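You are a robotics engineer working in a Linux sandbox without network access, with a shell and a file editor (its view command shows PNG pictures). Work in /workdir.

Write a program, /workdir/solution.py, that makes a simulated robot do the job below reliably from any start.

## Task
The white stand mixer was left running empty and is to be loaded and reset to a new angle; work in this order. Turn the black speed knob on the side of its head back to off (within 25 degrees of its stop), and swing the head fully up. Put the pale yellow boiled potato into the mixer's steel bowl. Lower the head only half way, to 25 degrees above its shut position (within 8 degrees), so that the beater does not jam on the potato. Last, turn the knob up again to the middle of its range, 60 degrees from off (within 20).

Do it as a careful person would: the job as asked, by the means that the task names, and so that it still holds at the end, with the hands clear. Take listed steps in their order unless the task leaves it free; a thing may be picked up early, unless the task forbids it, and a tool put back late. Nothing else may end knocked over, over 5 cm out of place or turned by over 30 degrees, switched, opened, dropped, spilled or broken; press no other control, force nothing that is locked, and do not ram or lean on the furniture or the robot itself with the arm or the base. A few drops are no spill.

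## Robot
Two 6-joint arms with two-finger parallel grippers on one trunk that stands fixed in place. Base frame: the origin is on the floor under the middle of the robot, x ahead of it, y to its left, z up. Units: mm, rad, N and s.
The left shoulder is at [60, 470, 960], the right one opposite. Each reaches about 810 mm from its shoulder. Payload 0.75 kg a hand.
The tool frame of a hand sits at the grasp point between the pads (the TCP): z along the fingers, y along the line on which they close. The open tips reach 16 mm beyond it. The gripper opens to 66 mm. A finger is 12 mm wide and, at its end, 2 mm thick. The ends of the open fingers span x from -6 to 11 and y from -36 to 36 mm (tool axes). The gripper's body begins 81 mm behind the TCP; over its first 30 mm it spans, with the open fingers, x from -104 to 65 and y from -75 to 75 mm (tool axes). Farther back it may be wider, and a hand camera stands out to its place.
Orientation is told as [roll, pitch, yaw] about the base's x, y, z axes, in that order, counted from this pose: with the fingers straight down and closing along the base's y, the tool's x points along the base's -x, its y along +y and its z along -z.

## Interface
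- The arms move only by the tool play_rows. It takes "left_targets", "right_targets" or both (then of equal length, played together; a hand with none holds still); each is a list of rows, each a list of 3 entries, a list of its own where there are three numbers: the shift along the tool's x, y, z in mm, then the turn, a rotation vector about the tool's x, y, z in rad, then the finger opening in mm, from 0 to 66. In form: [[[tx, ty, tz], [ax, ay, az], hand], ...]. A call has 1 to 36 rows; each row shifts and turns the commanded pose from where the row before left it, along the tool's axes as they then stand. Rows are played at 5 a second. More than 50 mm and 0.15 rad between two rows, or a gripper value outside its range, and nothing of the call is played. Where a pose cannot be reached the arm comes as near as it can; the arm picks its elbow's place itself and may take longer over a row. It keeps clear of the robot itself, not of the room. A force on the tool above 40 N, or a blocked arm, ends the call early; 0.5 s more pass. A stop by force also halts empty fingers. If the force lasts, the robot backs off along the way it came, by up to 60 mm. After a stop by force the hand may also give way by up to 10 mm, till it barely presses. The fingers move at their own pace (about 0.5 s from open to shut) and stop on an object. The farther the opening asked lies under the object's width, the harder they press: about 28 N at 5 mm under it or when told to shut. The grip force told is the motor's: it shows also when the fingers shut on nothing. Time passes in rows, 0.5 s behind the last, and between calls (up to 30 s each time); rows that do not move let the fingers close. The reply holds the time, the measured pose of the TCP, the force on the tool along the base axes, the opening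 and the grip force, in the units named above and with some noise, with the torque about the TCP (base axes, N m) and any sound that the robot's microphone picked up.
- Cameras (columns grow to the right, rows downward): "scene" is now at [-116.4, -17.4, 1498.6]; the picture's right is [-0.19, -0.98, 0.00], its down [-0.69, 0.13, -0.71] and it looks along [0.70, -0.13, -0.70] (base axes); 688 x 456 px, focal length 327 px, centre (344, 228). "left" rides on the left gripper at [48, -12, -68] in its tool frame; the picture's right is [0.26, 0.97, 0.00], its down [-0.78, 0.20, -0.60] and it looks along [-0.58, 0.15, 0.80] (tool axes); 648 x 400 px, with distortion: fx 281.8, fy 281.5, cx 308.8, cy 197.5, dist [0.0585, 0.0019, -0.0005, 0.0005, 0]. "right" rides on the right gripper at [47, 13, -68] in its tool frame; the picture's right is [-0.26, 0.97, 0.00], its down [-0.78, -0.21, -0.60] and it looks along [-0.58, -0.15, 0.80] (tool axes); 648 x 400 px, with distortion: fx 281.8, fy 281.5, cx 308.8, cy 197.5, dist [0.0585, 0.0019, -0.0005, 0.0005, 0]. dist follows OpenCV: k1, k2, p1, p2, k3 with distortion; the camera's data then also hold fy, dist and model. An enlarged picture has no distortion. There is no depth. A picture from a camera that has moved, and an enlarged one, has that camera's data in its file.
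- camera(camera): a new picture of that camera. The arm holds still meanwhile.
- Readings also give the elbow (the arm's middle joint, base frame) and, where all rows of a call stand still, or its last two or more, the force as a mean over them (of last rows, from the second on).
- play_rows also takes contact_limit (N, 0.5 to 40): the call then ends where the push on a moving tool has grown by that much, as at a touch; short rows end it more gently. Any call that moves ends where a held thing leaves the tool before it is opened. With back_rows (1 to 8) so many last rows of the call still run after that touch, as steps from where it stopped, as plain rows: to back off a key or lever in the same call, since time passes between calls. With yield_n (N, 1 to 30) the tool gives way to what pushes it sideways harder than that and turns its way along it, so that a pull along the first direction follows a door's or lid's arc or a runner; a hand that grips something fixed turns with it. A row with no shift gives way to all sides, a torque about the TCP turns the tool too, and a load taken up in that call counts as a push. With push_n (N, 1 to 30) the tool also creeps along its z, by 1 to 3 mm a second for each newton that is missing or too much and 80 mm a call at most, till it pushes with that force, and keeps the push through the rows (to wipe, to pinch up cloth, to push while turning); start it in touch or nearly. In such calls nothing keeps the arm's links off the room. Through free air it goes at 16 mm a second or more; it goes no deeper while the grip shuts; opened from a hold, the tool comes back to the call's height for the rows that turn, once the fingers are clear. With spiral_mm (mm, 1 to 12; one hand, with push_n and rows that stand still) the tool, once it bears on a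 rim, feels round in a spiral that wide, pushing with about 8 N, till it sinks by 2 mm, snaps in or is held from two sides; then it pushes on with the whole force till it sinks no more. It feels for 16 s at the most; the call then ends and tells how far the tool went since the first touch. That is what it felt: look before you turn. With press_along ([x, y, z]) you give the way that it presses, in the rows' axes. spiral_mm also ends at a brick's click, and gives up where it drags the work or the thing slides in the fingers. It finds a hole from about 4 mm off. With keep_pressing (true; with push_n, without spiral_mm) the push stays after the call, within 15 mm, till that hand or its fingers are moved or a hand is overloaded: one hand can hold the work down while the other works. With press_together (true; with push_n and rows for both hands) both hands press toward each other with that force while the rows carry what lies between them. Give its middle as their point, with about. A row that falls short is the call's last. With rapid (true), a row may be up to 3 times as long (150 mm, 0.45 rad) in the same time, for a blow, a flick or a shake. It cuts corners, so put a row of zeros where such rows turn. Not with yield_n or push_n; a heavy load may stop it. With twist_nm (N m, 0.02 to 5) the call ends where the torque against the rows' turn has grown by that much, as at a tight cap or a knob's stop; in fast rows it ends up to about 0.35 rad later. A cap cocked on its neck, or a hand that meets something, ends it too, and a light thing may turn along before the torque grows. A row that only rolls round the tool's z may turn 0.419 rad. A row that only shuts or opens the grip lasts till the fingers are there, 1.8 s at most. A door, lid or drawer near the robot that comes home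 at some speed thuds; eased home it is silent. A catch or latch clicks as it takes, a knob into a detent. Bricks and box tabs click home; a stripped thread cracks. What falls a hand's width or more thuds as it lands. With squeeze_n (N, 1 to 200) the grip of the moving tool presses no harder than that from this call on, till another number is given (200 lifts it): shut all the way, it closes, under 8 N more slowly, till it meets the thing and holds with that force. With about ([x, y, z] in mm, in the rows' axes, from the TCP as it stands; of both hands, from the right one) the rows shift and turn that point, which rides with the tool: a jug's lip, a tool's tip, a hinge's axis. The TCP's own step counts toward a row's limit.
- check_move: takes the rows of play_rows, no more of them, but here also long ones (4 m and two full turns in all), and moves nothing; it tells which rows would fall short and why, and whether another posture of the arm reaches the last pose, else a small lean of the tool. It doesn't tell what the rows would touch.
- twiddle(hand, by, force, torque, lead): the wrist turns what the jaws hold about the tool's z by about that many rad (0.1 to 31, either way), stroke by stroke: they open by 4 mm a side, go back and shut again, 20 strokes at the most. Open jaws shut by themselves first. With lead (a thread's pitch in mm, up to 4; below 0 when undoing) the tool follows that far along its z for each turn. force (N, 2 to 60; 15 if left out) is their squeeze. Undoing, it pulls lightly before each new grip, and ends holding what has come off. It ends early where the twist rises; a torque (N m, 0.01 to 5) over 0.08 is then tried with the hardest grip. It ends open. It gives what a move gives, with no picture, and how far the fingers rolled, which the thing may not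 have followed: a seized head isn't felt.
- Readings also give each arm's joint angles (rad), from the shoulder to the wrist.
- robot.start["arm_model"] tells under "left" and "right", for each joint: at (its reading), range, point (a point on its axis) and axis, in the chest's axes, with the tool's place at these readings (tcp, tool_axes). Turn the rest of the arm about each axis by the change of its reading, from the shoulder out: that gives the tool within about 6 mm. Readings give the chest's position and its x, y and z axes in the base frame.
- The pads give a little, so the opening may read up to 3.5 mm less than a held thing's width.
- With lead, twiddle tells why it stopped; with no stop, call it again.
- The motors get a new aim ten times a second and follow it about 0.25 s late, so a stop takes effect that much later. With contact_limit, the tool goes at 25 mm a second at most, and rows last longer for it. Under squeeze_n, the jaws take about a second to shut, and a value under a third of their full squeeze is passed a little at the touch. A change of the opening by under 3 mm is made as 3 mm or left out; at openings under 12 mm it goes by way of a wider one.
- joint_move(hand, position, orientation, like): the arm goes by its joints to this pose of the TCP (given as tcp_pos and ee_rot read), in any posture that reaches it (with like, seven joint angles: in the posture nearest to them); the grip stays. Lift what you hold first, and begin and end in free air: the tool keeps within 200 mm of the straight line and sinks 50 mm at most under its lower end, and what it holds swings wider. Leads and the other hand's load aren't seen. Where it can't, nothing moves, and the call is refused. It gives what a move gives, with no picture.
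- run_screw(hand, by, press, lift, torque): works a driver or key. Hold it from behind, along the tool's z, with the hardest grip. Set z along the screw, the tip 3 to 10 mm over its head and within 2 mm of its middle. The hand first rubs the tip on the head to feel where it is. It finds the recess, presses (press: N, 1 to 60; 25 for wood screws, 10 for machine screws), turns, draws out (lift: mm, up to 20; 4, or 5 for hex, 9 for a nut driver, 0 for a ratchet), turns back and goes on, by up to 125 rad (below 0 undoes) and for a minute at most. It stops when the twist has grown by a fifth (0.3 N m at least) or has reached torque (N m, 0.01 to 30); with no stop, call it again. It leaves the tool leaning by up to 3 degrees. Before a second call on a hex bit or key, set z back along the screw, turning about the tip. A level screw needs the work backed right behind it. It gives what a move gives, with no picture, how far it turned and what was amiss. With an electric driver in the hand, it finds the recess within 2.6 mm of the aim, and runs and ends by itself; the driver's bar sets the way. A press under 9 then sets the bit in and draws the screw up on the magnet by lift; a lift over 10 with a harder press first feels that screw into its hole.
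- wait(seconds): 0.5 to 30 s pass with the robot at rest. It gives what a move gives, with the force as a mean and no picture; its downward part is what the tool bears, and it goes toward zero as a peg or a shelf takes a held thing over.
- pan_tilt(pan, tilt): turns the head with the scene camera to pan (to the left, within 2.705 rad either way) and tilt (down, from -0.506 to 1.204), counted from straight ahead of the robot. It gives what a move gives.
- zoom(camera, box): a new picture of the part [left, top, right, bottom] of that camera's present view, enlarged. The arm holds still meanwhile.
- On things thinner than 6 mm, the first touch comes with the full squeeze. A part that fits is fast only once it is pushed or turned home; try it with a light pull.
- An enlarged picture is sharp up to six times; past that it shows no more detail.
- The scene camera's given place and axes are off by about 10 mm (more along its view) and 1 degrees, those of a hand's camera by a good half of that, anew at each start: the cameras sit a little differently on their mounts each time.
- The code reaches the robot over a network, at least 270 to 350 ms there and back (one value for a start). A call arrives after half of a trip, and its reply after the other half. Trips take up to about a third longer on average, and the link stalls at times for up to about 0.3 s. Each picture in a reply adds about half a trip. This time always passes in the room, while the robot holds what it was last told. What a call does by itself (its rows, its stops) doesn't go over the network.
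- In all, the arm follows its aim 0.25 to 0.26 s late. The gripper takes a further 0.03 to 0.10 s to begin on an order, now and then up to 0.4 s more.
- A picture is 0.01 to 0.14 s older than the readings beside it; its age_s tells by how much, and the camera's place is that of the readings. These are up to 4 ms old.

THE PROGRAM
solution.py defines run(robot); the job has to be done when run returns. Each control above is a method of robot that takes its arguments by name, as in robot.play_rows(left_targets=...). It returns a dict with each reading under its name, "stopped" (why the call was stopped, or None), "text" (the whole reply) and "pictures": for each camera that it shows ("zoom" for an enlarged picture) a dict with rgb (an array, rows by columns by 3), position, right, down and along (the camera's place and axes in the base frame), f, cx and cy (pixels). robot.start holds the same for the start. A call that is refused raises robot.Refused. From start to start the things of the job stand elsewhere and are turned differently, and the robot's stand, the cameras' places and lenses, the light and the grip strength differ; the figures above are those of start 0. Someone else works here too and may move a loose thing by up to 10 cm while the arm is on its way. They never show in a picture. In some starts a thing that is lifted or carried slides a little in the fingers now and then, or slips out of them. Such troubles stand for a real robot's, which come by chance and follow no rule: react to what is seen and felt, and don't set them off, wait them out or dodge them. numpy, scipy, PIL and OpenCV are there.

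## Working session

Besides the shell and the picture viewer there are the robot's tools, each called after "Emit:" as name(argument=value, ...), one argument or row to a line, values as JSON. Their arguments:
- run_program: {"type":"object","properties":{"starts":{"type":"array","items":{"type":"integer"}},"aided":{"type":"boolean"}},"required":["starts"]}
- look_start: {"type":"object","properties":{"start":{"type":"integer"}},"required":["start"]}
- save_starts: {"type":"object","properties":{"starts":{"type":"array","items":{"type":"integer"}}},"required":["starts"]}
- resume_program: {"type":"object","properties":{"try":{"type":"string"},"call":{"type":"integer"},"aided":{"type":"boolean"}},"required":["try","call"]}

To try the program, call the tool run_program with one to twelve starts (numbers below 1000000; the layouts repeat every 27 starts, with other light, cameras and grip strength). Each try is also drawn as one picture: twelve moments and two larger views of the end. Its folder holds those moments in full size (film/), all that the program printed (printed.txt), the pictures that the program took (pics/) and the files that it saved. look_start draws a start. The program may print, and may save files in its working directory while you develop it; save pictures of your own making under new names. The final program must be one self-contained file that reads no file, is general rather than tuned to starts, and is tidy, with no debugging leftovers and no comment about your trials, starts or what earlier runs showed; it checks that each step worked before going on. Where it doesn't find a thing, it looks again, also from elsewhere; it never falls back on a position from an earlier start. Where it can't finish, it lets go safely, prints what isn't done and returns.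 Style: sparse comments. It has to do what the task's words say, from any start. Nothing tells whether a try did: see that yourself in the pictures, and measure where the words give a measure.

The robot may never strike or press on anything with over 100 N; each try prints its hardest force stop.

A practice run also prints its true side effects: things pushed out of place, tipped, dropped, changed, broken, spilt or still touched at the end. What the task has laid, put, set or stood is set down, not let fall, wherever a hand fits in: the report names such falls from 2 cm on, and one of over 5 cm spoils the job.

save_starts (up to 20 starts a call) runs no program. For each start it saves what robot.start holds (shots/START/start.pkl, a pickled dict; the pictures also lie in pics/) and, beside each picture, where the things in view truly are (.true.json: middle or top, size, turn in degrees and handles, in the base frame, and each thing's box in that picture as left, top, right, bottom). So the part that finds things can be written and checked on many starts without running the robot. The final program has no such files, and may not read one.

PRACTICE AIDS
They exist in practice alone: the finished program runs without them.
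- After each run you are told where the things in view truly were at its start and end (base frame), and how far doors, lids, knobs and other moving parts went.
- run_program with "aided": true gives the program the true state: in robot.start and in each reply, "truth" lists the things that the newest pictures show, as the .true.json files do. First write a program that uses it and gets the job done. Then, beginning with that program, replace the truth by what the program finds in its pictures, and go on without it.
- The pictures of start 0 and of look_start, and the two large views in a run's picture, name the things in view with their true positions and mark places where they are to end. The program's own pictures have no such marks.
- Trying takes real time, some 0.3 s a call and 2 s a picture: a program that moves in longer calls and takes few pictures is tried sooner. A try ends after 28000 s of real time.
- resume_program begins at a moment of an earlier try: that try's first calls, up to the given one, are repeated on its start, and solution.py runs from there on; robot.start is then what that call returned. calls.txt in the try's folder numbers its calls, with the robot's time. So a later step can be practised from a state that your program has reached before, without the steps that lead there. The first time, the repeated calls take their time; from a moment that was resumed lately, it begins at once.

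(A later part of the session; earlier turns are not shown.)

View /workdir/runs/076_start321/film.png

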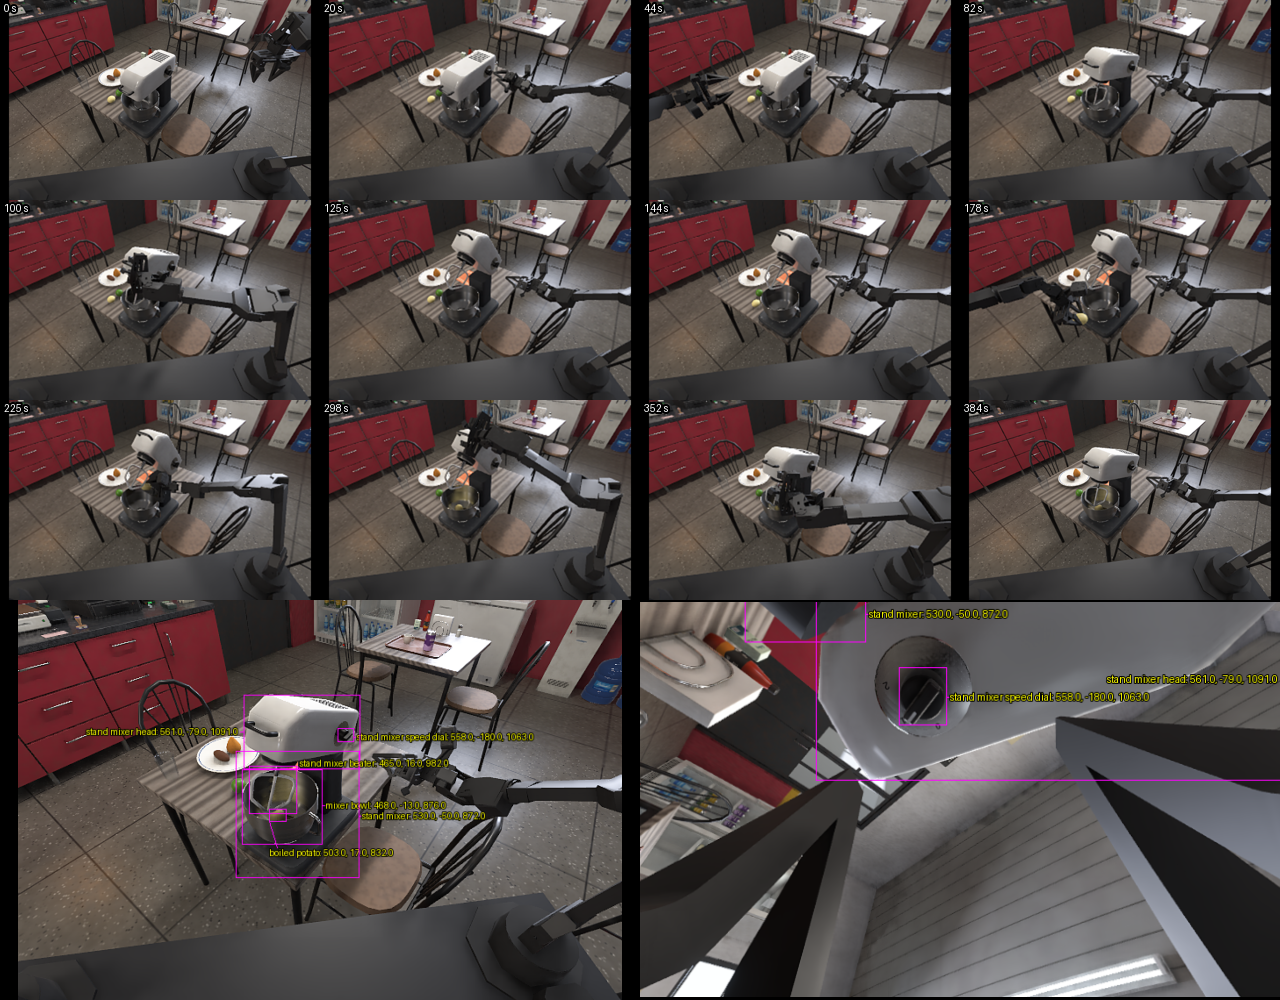

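Emit:
run_program(
  starts=[50311,61422,72533,83644,94755,105866,216977,328088,439199,550300,661411,772522],
)

```text
start 50311: the program ran to its end; ended at 369 s after 191 calls; force stops 0; side effects: none; picture: runs/077_start50311/film.png
truly, at the start (base frame, mm): stand mixer speed dial middle [504.0, -196.0, 1048.0], turned to 60.0 degrees (shut 0.0, open 120.0); stand mixer head middle [503.0, -92.0, 1046.0], turned to -0.0 degrees (shut 0.0, open 50.0); boiled potato middle [564.0, 197.0, 781.0], turned 46.0 degrees; mixer bowl middle [433.0, -48.0, 876.0], turned -135.0 degrees
truly, at the end (base frame, mm): stand mixer speed dial middle [523.0, -215.0, 1063.0], turned to 60.3 degrees (shut 0.0, open 120.0); stand mixer head middle [526.0, -115.0, 1091.0], turned to 23.8 degrees (shut 0.0, open 50.0); boiled potato middle [464.0, -43.0, 827.0], turned 122.0 degrees; mixer bowl middle [433.0, -48.0, 876.0], turned -135.0 degrees; stand mixer beater middle [429.0, -19.0, 983.0], turned to 16795.7 degrees (shut 0.0, open 180.0); stand mixer middle [495.0, -85.0, 872.0], turned -135.0 degrees
truly, parts that move: stand mixer speed dial turns from 0 (shut) to 120 (open) degrees: 60 at the start, -0 to 60.9 on the way, 60.3 at the end; stand mixer head turns from 0 (shut) to 50 (open) degrees: -0 at the start, -0 to 50 on the way, 23.8 at the end; stand mixer beater turns from 0 (shut) to 180 (open) degrees: 6829.8 at the start, 6829.8 to 16795.7 on the way, 16795.7 at the end
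Trying to put the potato into the bowl: the potato is not where it was
Done.

start 61422: the program ran to its end; ended at 352 s after 168 calls; force stops 1, the hardest at 40 N; side effects: none; picture: runs/077_start61422/film.png
truly, at the start (base frame, mm): stand mixer speed dial middle [539.0, -161.0, 1048.0], turned to 60.0 degrees (shut 0.0, open 120.0); stand mixer head middle [538.0, -57.0, 1046.0], turned to -0.0 degrees (shut 0.0, open 50.0); boiled potato middle [660.0, 199.0, 781.0], turned -129.0 degrees; mixer bowl middle [468.0, -13.0, 876.0], turned -135.0 degrees
truly, at the end (base frame, mm): stand mixer speed dial middle [558.0, -180.0, 1064.0], turned to 60.0 degrees (shut 0.0, open 120.0); stand mixer head middle [561.0, -80.0, 1092.0], turned to 24.0 degrees (shut 0.0, open 50.0); boiled potato middle [491.0, 11.0, 829.0], turned -174.0 degrees; mixer bowl middle [468.0, -13.0, 876.0], turned -135.0 degrees; stand mixer beater middle [464.0, 17.0, 984.0], turned to 17152.0 degrees (shut 0.0, open 180.0); stand mixer middle [530.0, -50.0, 872.0], turned -135.0 degrees
truly, parts that move: stand mixer speed dial turns from 0 (shut) to 120 (open) degrees: 60 at the start, 0 to 60.3 on the way, 60 at the end; stand mixer head turns from 0 (shut) to 50 (open) degrees: -0 at the start, -0 to 49.8 on the way, 24 at the end; stand mixer beater turns from 0 (shut) to 180 (open) degrees: 7049.4 at the start, 7049.4 to 17152 on the way, 17152 at the end
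Done.

start 72533: the program ran to its end; ended at 340 s after 173 calls; force stops 1, the hardest at 40 N; side effects: none; picture: runs/077_start72533/film.png
truly, at the start (base frame, mm): stand mixer speed dial middle [539.0, -232.0, 1048.0], turned to 60.0 degrees (shut 0.0, open 120.0); stand mixer head middle [538.0, -128.0, 1046.0], turned to -0.0 degrees (shut 0.0, open 50.0); boiled potato middle [626.0, 182.0, 781.0], turned -24.0 degrees; mixer bowl middle [468.0, -84.0, 876.0], turned -135.0 degrees
truly, at the end (base frame, mm): stand mixer speed dial middle [558.0, -250.0, 1063.0], turned to 59.9 degrees (shut 0.0, open 120.0); stand mixer head middle [561.0, -150.0, 1091.0], turned to 23.5 degrees (shut 0.0, open 50.0); boiled potato middle [508.0, -57.0, 832.0], turned -106.0 degrees; mixer bowl middle [468.0, -83.0, 876.0], turned -135.0 degrees; stand mixer beater middle [465.0, -54.0, 981.0], turned to 15918.8 degrees (shut 0.0, open 180.0); stand mixer middle [530.0, -120.0, 872.0], turned -135.0 degrees
truly, parts that move: stand mixer speed dial turns from 0 (shut) to 120 (open) degrees: 60 at the start, -0 to 62.1 on the way, 59.9 at the end; stand mixer head turns from 0 (shut) to 50 (open) degrees: -0 at the start, -0 to 50 on the way, 23.5 at the end; stand mixer beater turns from 0 (shut) to 180 (open) degrees: 6595.8 at the start, 6595.8 to 15918.8 on the way, 15918.8 at the end
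Trying to put the potato into the bowl: the potato is not where it was
Done.

start 83644: the program ran to its end; ended at 305 s after 148 calls; force stops 0; side effects: none; picture: runs/077_start83644/film.png
truly, at the start (base frame, mm): stand mixer speed dial middle [539.0, -232.0, 1048.0], turned to 60.0 degrees (shut 0.0, open 120.0); stand mixer head middle [538.0, -128.0, 1046.0], turned to -0.0 degrees (shut 0.0, open 50.0); boiled potato middle [669.0, 231.0, 781.0], turned -10.0 degrees; mixer bowl middle [468.0, -84.0, 876.0], turned -135.0 degrees
truly, at the end (base frame, mm): stand mixer speed dial middle [559.0, -251.0, 1064.0], turned to 60.2 degrees (shut 0.0, open 120.0); stand mixer head middle [562.0, -151.0, 1092.0], turned to 24.4 degrees (shut 0.0, open 50.0); boiled potato middle [506.0, -55.0, 832.0], turned -105.0 degrees; mixer bowl middle [468.0, -84.0, 876.0], turned -135.0 degrees; stand mixer beater middle [464.0, -54.0, 985.0], turned to 16658.9 degrees (shut 0.0, open 180.0); stand mixer middle [530.0, -120.0, 872.0], turned -135.0 degrees
truly, parts that move: stand mixer speed dial turns from 0 (shut) to 120 (open) degrees: 60 at the start, -0 to 61.1 on the way, 60.2 at the end; stand mixer head turns from 0 (shut) to 50 (open) degrees: -0 at the start, -0 to 50 on the way, 24.4 at the end; stand mixer beater turns from 0 (shut) to 180 (open) degrees: 6984.6 at the start, 6984.6 to 16658.9 on the way, 16658.9 at the end
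Done.

start 94755: the program ran to its end; ended at 304 s after 144 calls; force stops 1, the hardest at 40 N; side effects: none; picture: runs/077_start94755/film.png
truly, at the start (base frame, mm): stand mixer speed dial middle [539.0, -232.0, 1048.0], turned to 60.0 degrees (shut 0.0, open 120.0); stand mixer head middle [538.0, -128.0, 1046.0], turned to -0.0 degrees (shut 0.0, open 50.0); boiled potato middle [657.0, 183.0, 781.0], turned -155.0 degrees; mixer bowl middle [468.0, -84.0, 876.0], turned -135.0 degrees
truly, at the end (base frame, mm): stand mixer speed dial middle [558.0, -251.0, 1063.0], turned to 60.3 degrees (shut 0.0, open 120.0); stand mixer head middle [561.0, -150.0, 1091.0], turned to 23.7 degrees (shut 0.0, open 50.0); boiled potato middle [506.0, -67.0, 830.0], turned 38.0 degrees; mixer bowl middle [468.0, -84.0, 876.0], turned -135.0 degrees; stand mixer beater middle [465.0, -54.0, 982.0], turned to 16741.7 degrees (shut 0.0, open 180.0); stand mixer middle [530.0, -120.0, 872.0], turned -135.0 degrees
truly, parts that move: stand mixer speed dial turns from 0 (shut) to 120 (open) degrees: 60 at the start, -0 to 60.8 on the way, 60.3 at the end; stand mixer head turns from 0 (shut) to 50 (open) degrees: -0 at the start, -0 to 50 on the way, 23.7 at the end; stand mixer beater turns from 0 (shut) to 180 (open) degrees: 7157.4 at the start, 7157.4 to 16741.7 on the way, 16741.7 at the end
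Done.

start 105866: the program ran to its end; ended at 312 s after 155 calls; force stops 0; side effects: none; picture: runs/077_start105866/film.png
truly, at the start (base frame, mm): stand mixer speed dial middle [504.0, -196.0, 1048.0], turned to 60.0 degrees (shut 0.0, open 120.0); stand mixer head middle [503.0, -92.0, 1046.0], turned to -0.0 degrees (shut 0.0, open 50.0); boiled potato middle [597.0, 187.0, 781.0], turned -86.0 degrees; mixer bowl middle [433.0, -48.0, 876.0], turned -135.0 degrees
truly, at the end (base frame, mm): stand mixer speed dial middle [523.0, -215.0, 1063.0], turned to 60.0 degrees (shut 0.0, open 120.0); stand mixer head middle [526.0, -115.0, 1091.0], turned to 23.8 degrees (shut 0.0, open 50.0); boiled potato middle [475.0, -37.0, 828.0], turned -45.0 degrees; mixer bowl middle [435.0, -46.0, 876.0], turned -137.0 degrees; stand mixer beater middle [429.0, -19.0, 983.0], turned to 16727.3 degrees (shut 0.0, open 180.0); stand mixer middle [495.0, -85.0, 872.0], turned -135.0 degrees
truly, parts that move: stand mixer speed dial turns from 0 (shut) to 120 (open) degrees: 60 at the start, -0 to 61.6 on the way, 60 at the end; stand mixer head turns from 0 (shut) to 50 (open) degrees: -0 at the start, -0 to 50 on the way, 23.8 at the end; stand mixer beater turns from 0 (shut) to 180 (open) degrees: 7017 at the start, 7017 to 16727.3 on the way, 16727.3 at the end
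Done.

start 216977: the program ran to its end; ended at 309 s after 148 calls; force stops 0; side effects: none; picture: runs/077_start216977/film.png
truly, at the start (base frame, mm): stand mixer speed dial middle [539.0, -232.0, 1048.0], turned to 60.0 degrees (shut 0.0, open 120.0); stand mixer head middle [538.0, -128.0, 1046.0], turned to -0.0 degrees (shut 0.0, open 50.0); boiled potato middle [713.0, 185.0, 781.0], turned -102.0 degrees; mixer bowl middle [468.0, -84.0, 876.0], turned -135.0 degrees
truly, at the end (base frame, mm): stand mixer speed dial middle [557.0, -250.0, 1063.0], turned to 60.1 degrees (shut 0.0, open 120.0); stand mixer head middle [560.0, -149.0, 1090.0], turned to 22.8 degrees (shut 0.0, open 50.0); boiled potato middle [501.0, -58.0, 829.0], turned 62.0 degrees; mixer bowl middle [468.0, -83.0, 876.0], turned -136.0 degrees; stand mixer beater middle [465.0, -55.0, 979.0], turned to 16997.3 degrees (shut 0.0, open 180.0); stand mixer middle [530.0, -120.0, 872.0], turned -135.0 degrees
truly, parts that move: stand mixer speed dial turns from 0 (shut) to 120 (open) degrees: 60 at the start, -0 to 60.2 on the way, 60.1 at the end; stand mixer head turns from 0 (shut) to 50 (open) degrees: -0 at the start, -0 to 50 on the way, 22.8 at the end; stand mixer beater turns from 0 (shut) to 180 (open) degrees: 6592.2 at the start, 6592.2 to 16997.3 on the way, 16997.3 at the end
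Done.

start 328088: the program ran to its end; ended at 303 s after 153 calls; force stops 0; side effects: none; picture: runs/077_start328088/film.png
truly, at the start (base frame, mm): stand mixer speed dial middle [539.0, -232.0, 1048.0], turned to 60.0 degrees (shut 0.0, open 120.0); stand mixer head middle [538.0, -128.0, 1046.0], turned to -0.0 degrees (shut 0.0, open 50.0); boiled potato middle [626.0, 182.0, 781.0], turned -24.0 degrees; mixer bowl middle [468.0, -84.0, 876.0], turned -135.0 degrees
truly, at the end (base frame, mm): stand mixer speed dial middle [558.0, -251.0, 1063.0], turned to 60.3 degrees (shut 0.0, open 120.0); stand mixer head middle [561.0, -150.0, 1091.0], turned to 23.7 degrees (shut 0.0, open 50.0); boiled potato middle [505.0, -53.0, 832.0], turned -103.0 degrees; mixer bowl middle [468.0, -84.0, 876.0], turned -135.0 degrees; stand mixer beater middle [465.0, -54.0, 982.0], turned to 15668.8 degrees (shut 0.0, open 180.0); stand mixer middle [530.0, -120.0, 872.0], turned -135.0 degrees
truly, parts that move: stand mixer speed dial turns from 0 (shut) to 120 (open) degrees: 60 at the start, -0 to 60.8 on the way, 60.3 at the end; stand mixer head turns from 0 (shut) to 50 (open) degrees: -0 at the start, -0 to 50 on the way, 23.7 at the end; stand mixer beater turns from 0 (shut) to 180 (open) degrees: 6581.4 at the start, 6581.4 to 15668.8 on the way, 15668.8 at the end
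Done.

start 439199: the program ran to its end; ended at 312 s after 152 calls; force stops 0; side effects: none; picture: runs/077_start439199/film.png
truly, at the start (base frame, mm): stand mixer speed dial middle [539.0, -232.0, 1048.0], turned to 60.0 degrees (shut 0.0, open 120.0); stand mixer head middle [538.0, -128.0, 1046.0], turned to -0.0 degrees (shut 0.0, open 50.0); boiled potato middle [554.0, 130.0, 781.0], turned -135.0 degrees; mixer bowl middle [468.0, -84.0, 876.0], turned -135.0 degrees
truly, at the end (base frame, mm): stand mixer speed dial middle [559.0, -251.0, 1064.0], turned to 60.1 degrees (shut 0.0, open 120.0); stand mixer head middle [562.0, -151.0, 1092.0], turned to 24.5 degrees (shut 0.0, open 50.0); boiled potato middle [507.0, -81.0, 829.0], turned -15.0 degrees; mixer bowl middle [471.0, -81.0, 876.0], turned -139.0 degrees; stand mixer beater middle [464.0, -54.0, 986.0], turned to 16464.4 degrees (shut 0.0, open 180.0); stand mixer middle [530.0, -120.0, 872.0], turned -135.0 degrees
truly, parts that move: stand mixer speed dial turns from 0 (shut) to 120 (open) degrees: 60 at the start, -0 to 61.2 on the way, 60.1 at the end; stand mixer head turns from 0 (shut) to 50 (open) degrees: -0 at the start, -0 to 50 on the way, 24.5 at the end; stand mixer beater turns from 0 (shut) to 180 (open) degrees: 6711 at the start, 6711 to 16464.4 on the way, 16464.4 at the end
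Done.

start 550300: the program ran to its end; ended at 311 s after 149 calls; force stops 0; side effects: none; picture: runs/077_start550300/film.png
truly, at the start (base frame, mm): stand mixer speed dial middle [539.0, -232.0, 1048.0], turned to 60.0 degrees (shut 0.0, open 120.0); stand mixer head middle [538.0, -128.0, 1046.0], turned to -0.0 degrees (shut 0.0, open 50.0); boiled potato middle [646.0, 221.0, 781.0], turned 53.0 degrees; mixer bowl middle [468.0, -84.0, 876.0], turned -135.0 degrees
truly, at the end (base frame, mm): stand mixer speed dial middle [557.0, -249.0, 1063.0], turned to 60.3 degrees (shut 0.0, open 120.0); stand mixer head middle [559.0, -148.0, 1088.0], turned to 22.1 degrees (shut 0.0, open 50.0); boiled potato middle [486.0, -85.0, 829.0], turned 21.0 degrees; mixer bowl middle [468.0, -84.0, 876.0], turned -135.0 degrees; stand mixer beater middle [465.0, -55.0, 976.0], turned to 16532.9 degrees (shut 0.0, open 180.0); stand mixer middle [530.0, -120.0, 872.0], turned -135.0 degrees
truly, parts that move: stand mixer speed dial turns from 0 (shut) to 120 (open) degrees: 60 at the start, 0 to 60.6 on the way, 60.3 at the end; stand mixer head turns from 0 (shut) to 50 (open) degrees: -0 at the start, -0 to 50 on the way, 22.1 at the end; stand mixer beater turns from 0 (shut) to 180 (open) degrees: 6988.2 at the start, 6988.2 to 16532.9 on the way, 16532.9 at the end
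Done.

start 661411: the program ran to its end; ended at 342 s after 167 calls; force stops 1, the hardest at 40 N; side effects: none; picture: runs/077_start661411/film.png
truly, at the start (base frame, mm): stand mixer speed dial middle [539.0, -161.0, 1048.0], turned to 60.0 degrees (shut 0.0, open 120.0); stand mixer head middle [538.0, -57.0, 1046.0], turned to -0.0 degrees (shut 0.0, open 50.0); boiled potato middle [637.0, 245.0, 781.0], turned 132.0 degrees; mixer bowl middle [468.0, -13.0, 876.0], turned -135.0 degrees
truly, at the end (base frame, mm): stand mixer speed dial middle [558.0, -180.0, 1063.0], turned to 59.9 degrees (shut 0.0, open 120.0); stand mixer head middle [561.0, -79.0, 1091.0], turned to 23.5 degrees (shut 0.0, open 50.0); boiled potato middle [492.0, 23.0, 829.0], turned 14.0 degrees; mixer bowl middle [468.0, -13.0, 876.0], turned -135.0 degrees; stand mixer beater middle [464.0, 16.0, 981.0], turned to 16876.9 degrees (shut 0.0, open 180.0); stand mixer middle [530.0, -50.0, 872.0], turned -135.0 degrees
truly, parts that move: stand mixer speed dial turns from 0 (shut) to 120 (open) degrees: 60 at the start, -0 to 60.2 on the way, 59.9 at the end; stand mixer head turns from 0 (shut) to 50 (open) degrees: -0 at the start, -0 to 50 on the way, 23.5 at the end; stand mixer beater turns from 0 (shut) to 180 (open) degrees: 7056.6 at the start, 7056.6 to 16876.9 on the way, 16876.9 at the end
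Done.

start 772522: the program ran to its end; ended at 334 s after 165 calls; force stops 0; side effects: none; picture: runs/077_start772522/film.png
truly, at the start (base frame, mm): stand mixer speed dial middle [539.0, -232.0, 1048.0], turned to 60.0 degrees (shut 0.0, open 120.0); stand mixer head middle [538.0, -128.0, 1046.0], turned to -0.0 degrees (shut 0.0, open 50.0); boiled potato middle [669.0, 231.0, 781.0], turned -10.0 degrees; mixer bowl middle [468.0, -84.0, 876.0], turned -135.0 degrees
truly, at the end (base frame, mm): stand mixer speed dial middle [559.0, -252.0, 1064.0], turned to 59.8 degrees (shut 0.0, open 120.0); stand mixer head middle [563.0, -152.0, 1093.0], turned to 25.1 degrees (shut 0.0, open 50.0); boiled potato middle [503.0, -51.0, 832.0], turned -107.0 degrees; mixer bowl middle [468.0, -84.0, 876.0], turned -135.0 degrees; stand mixer beater middle [464.0, -54.0, 988.0], turned to 16003.6 degrees (shut 0.0, open 180.0); stand mixer middle [530.0, -120.0, 872.0], turned -135.0 degrees
truly, parts that move: stand mixer speed dial turns from 0 (shut) to 120 (open) degrees: 60 at the start, -0 to 62.5 on the way, 59.8 at the end; stand mixer head turns from 0 (shut) to 50 (open) degrees: -0 at the start, -0 to 50 on the way, 25.1 at the end; stand mixer beater turns from 0 (shut) to 180 (open) degrees: 6700.2 at the start, 6700.2 to 16003.6 on the way, 16003.6 at the end
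Done.
```

View /workdir/runs/077_start50311/film.png

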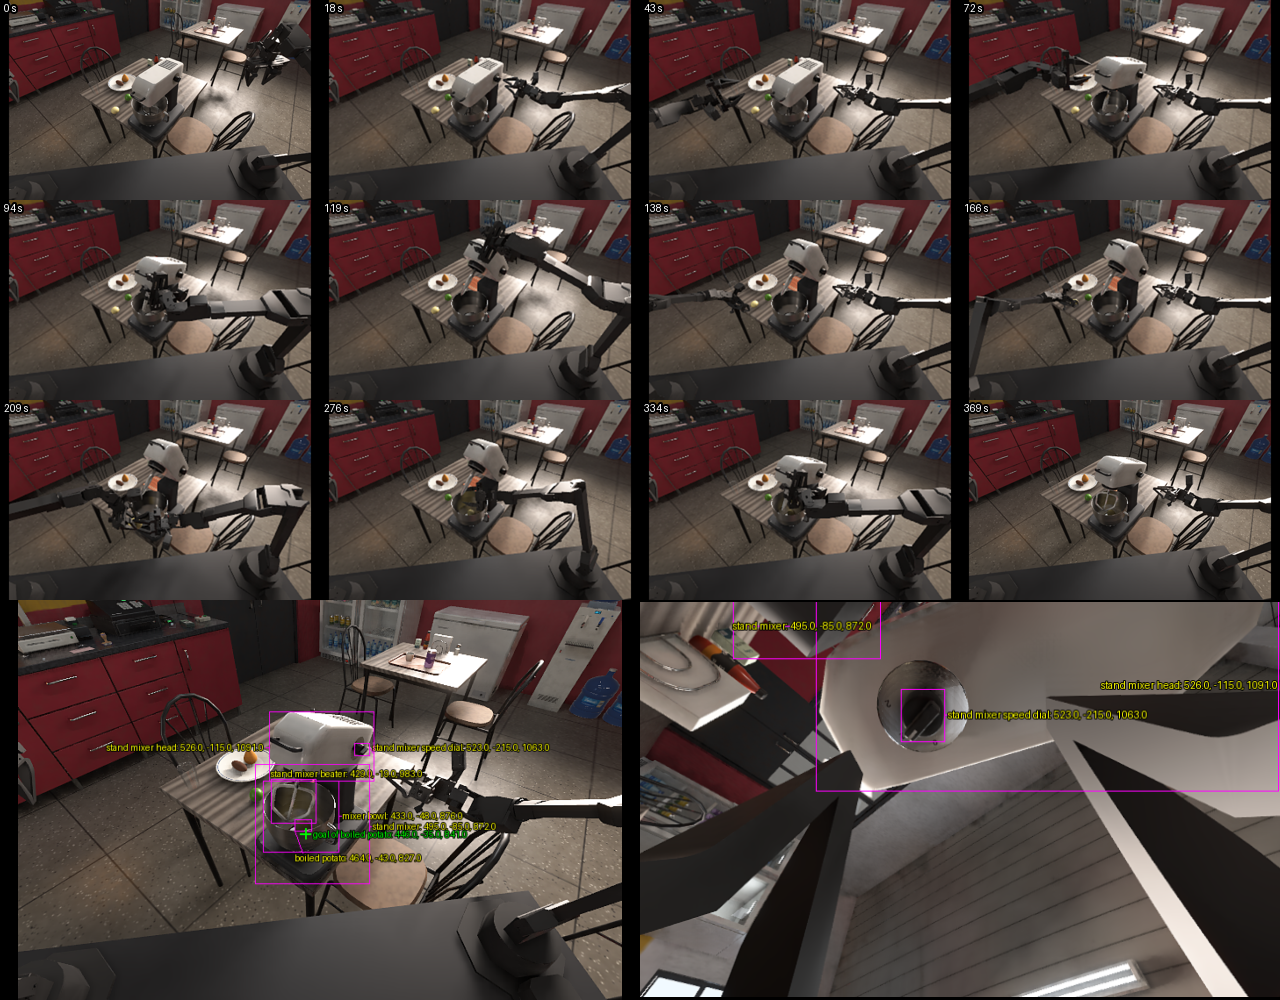

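```bash
cd /workdir && cmp solution.py runs/077_start772522/solution.py && cmp solution.py runs/076_start318/solution.py && echo same; cat runs/07[67]_*/printed.txt | sort | uniq -c; grep -il "stop" runs/07[67]_*/calls.txt | wc -l; cp solution.py tmp/final_v2.py
```

```text
same
     24 Done.
      4 Trying to put the potato into the bowl: the potato is not where it was
0
```

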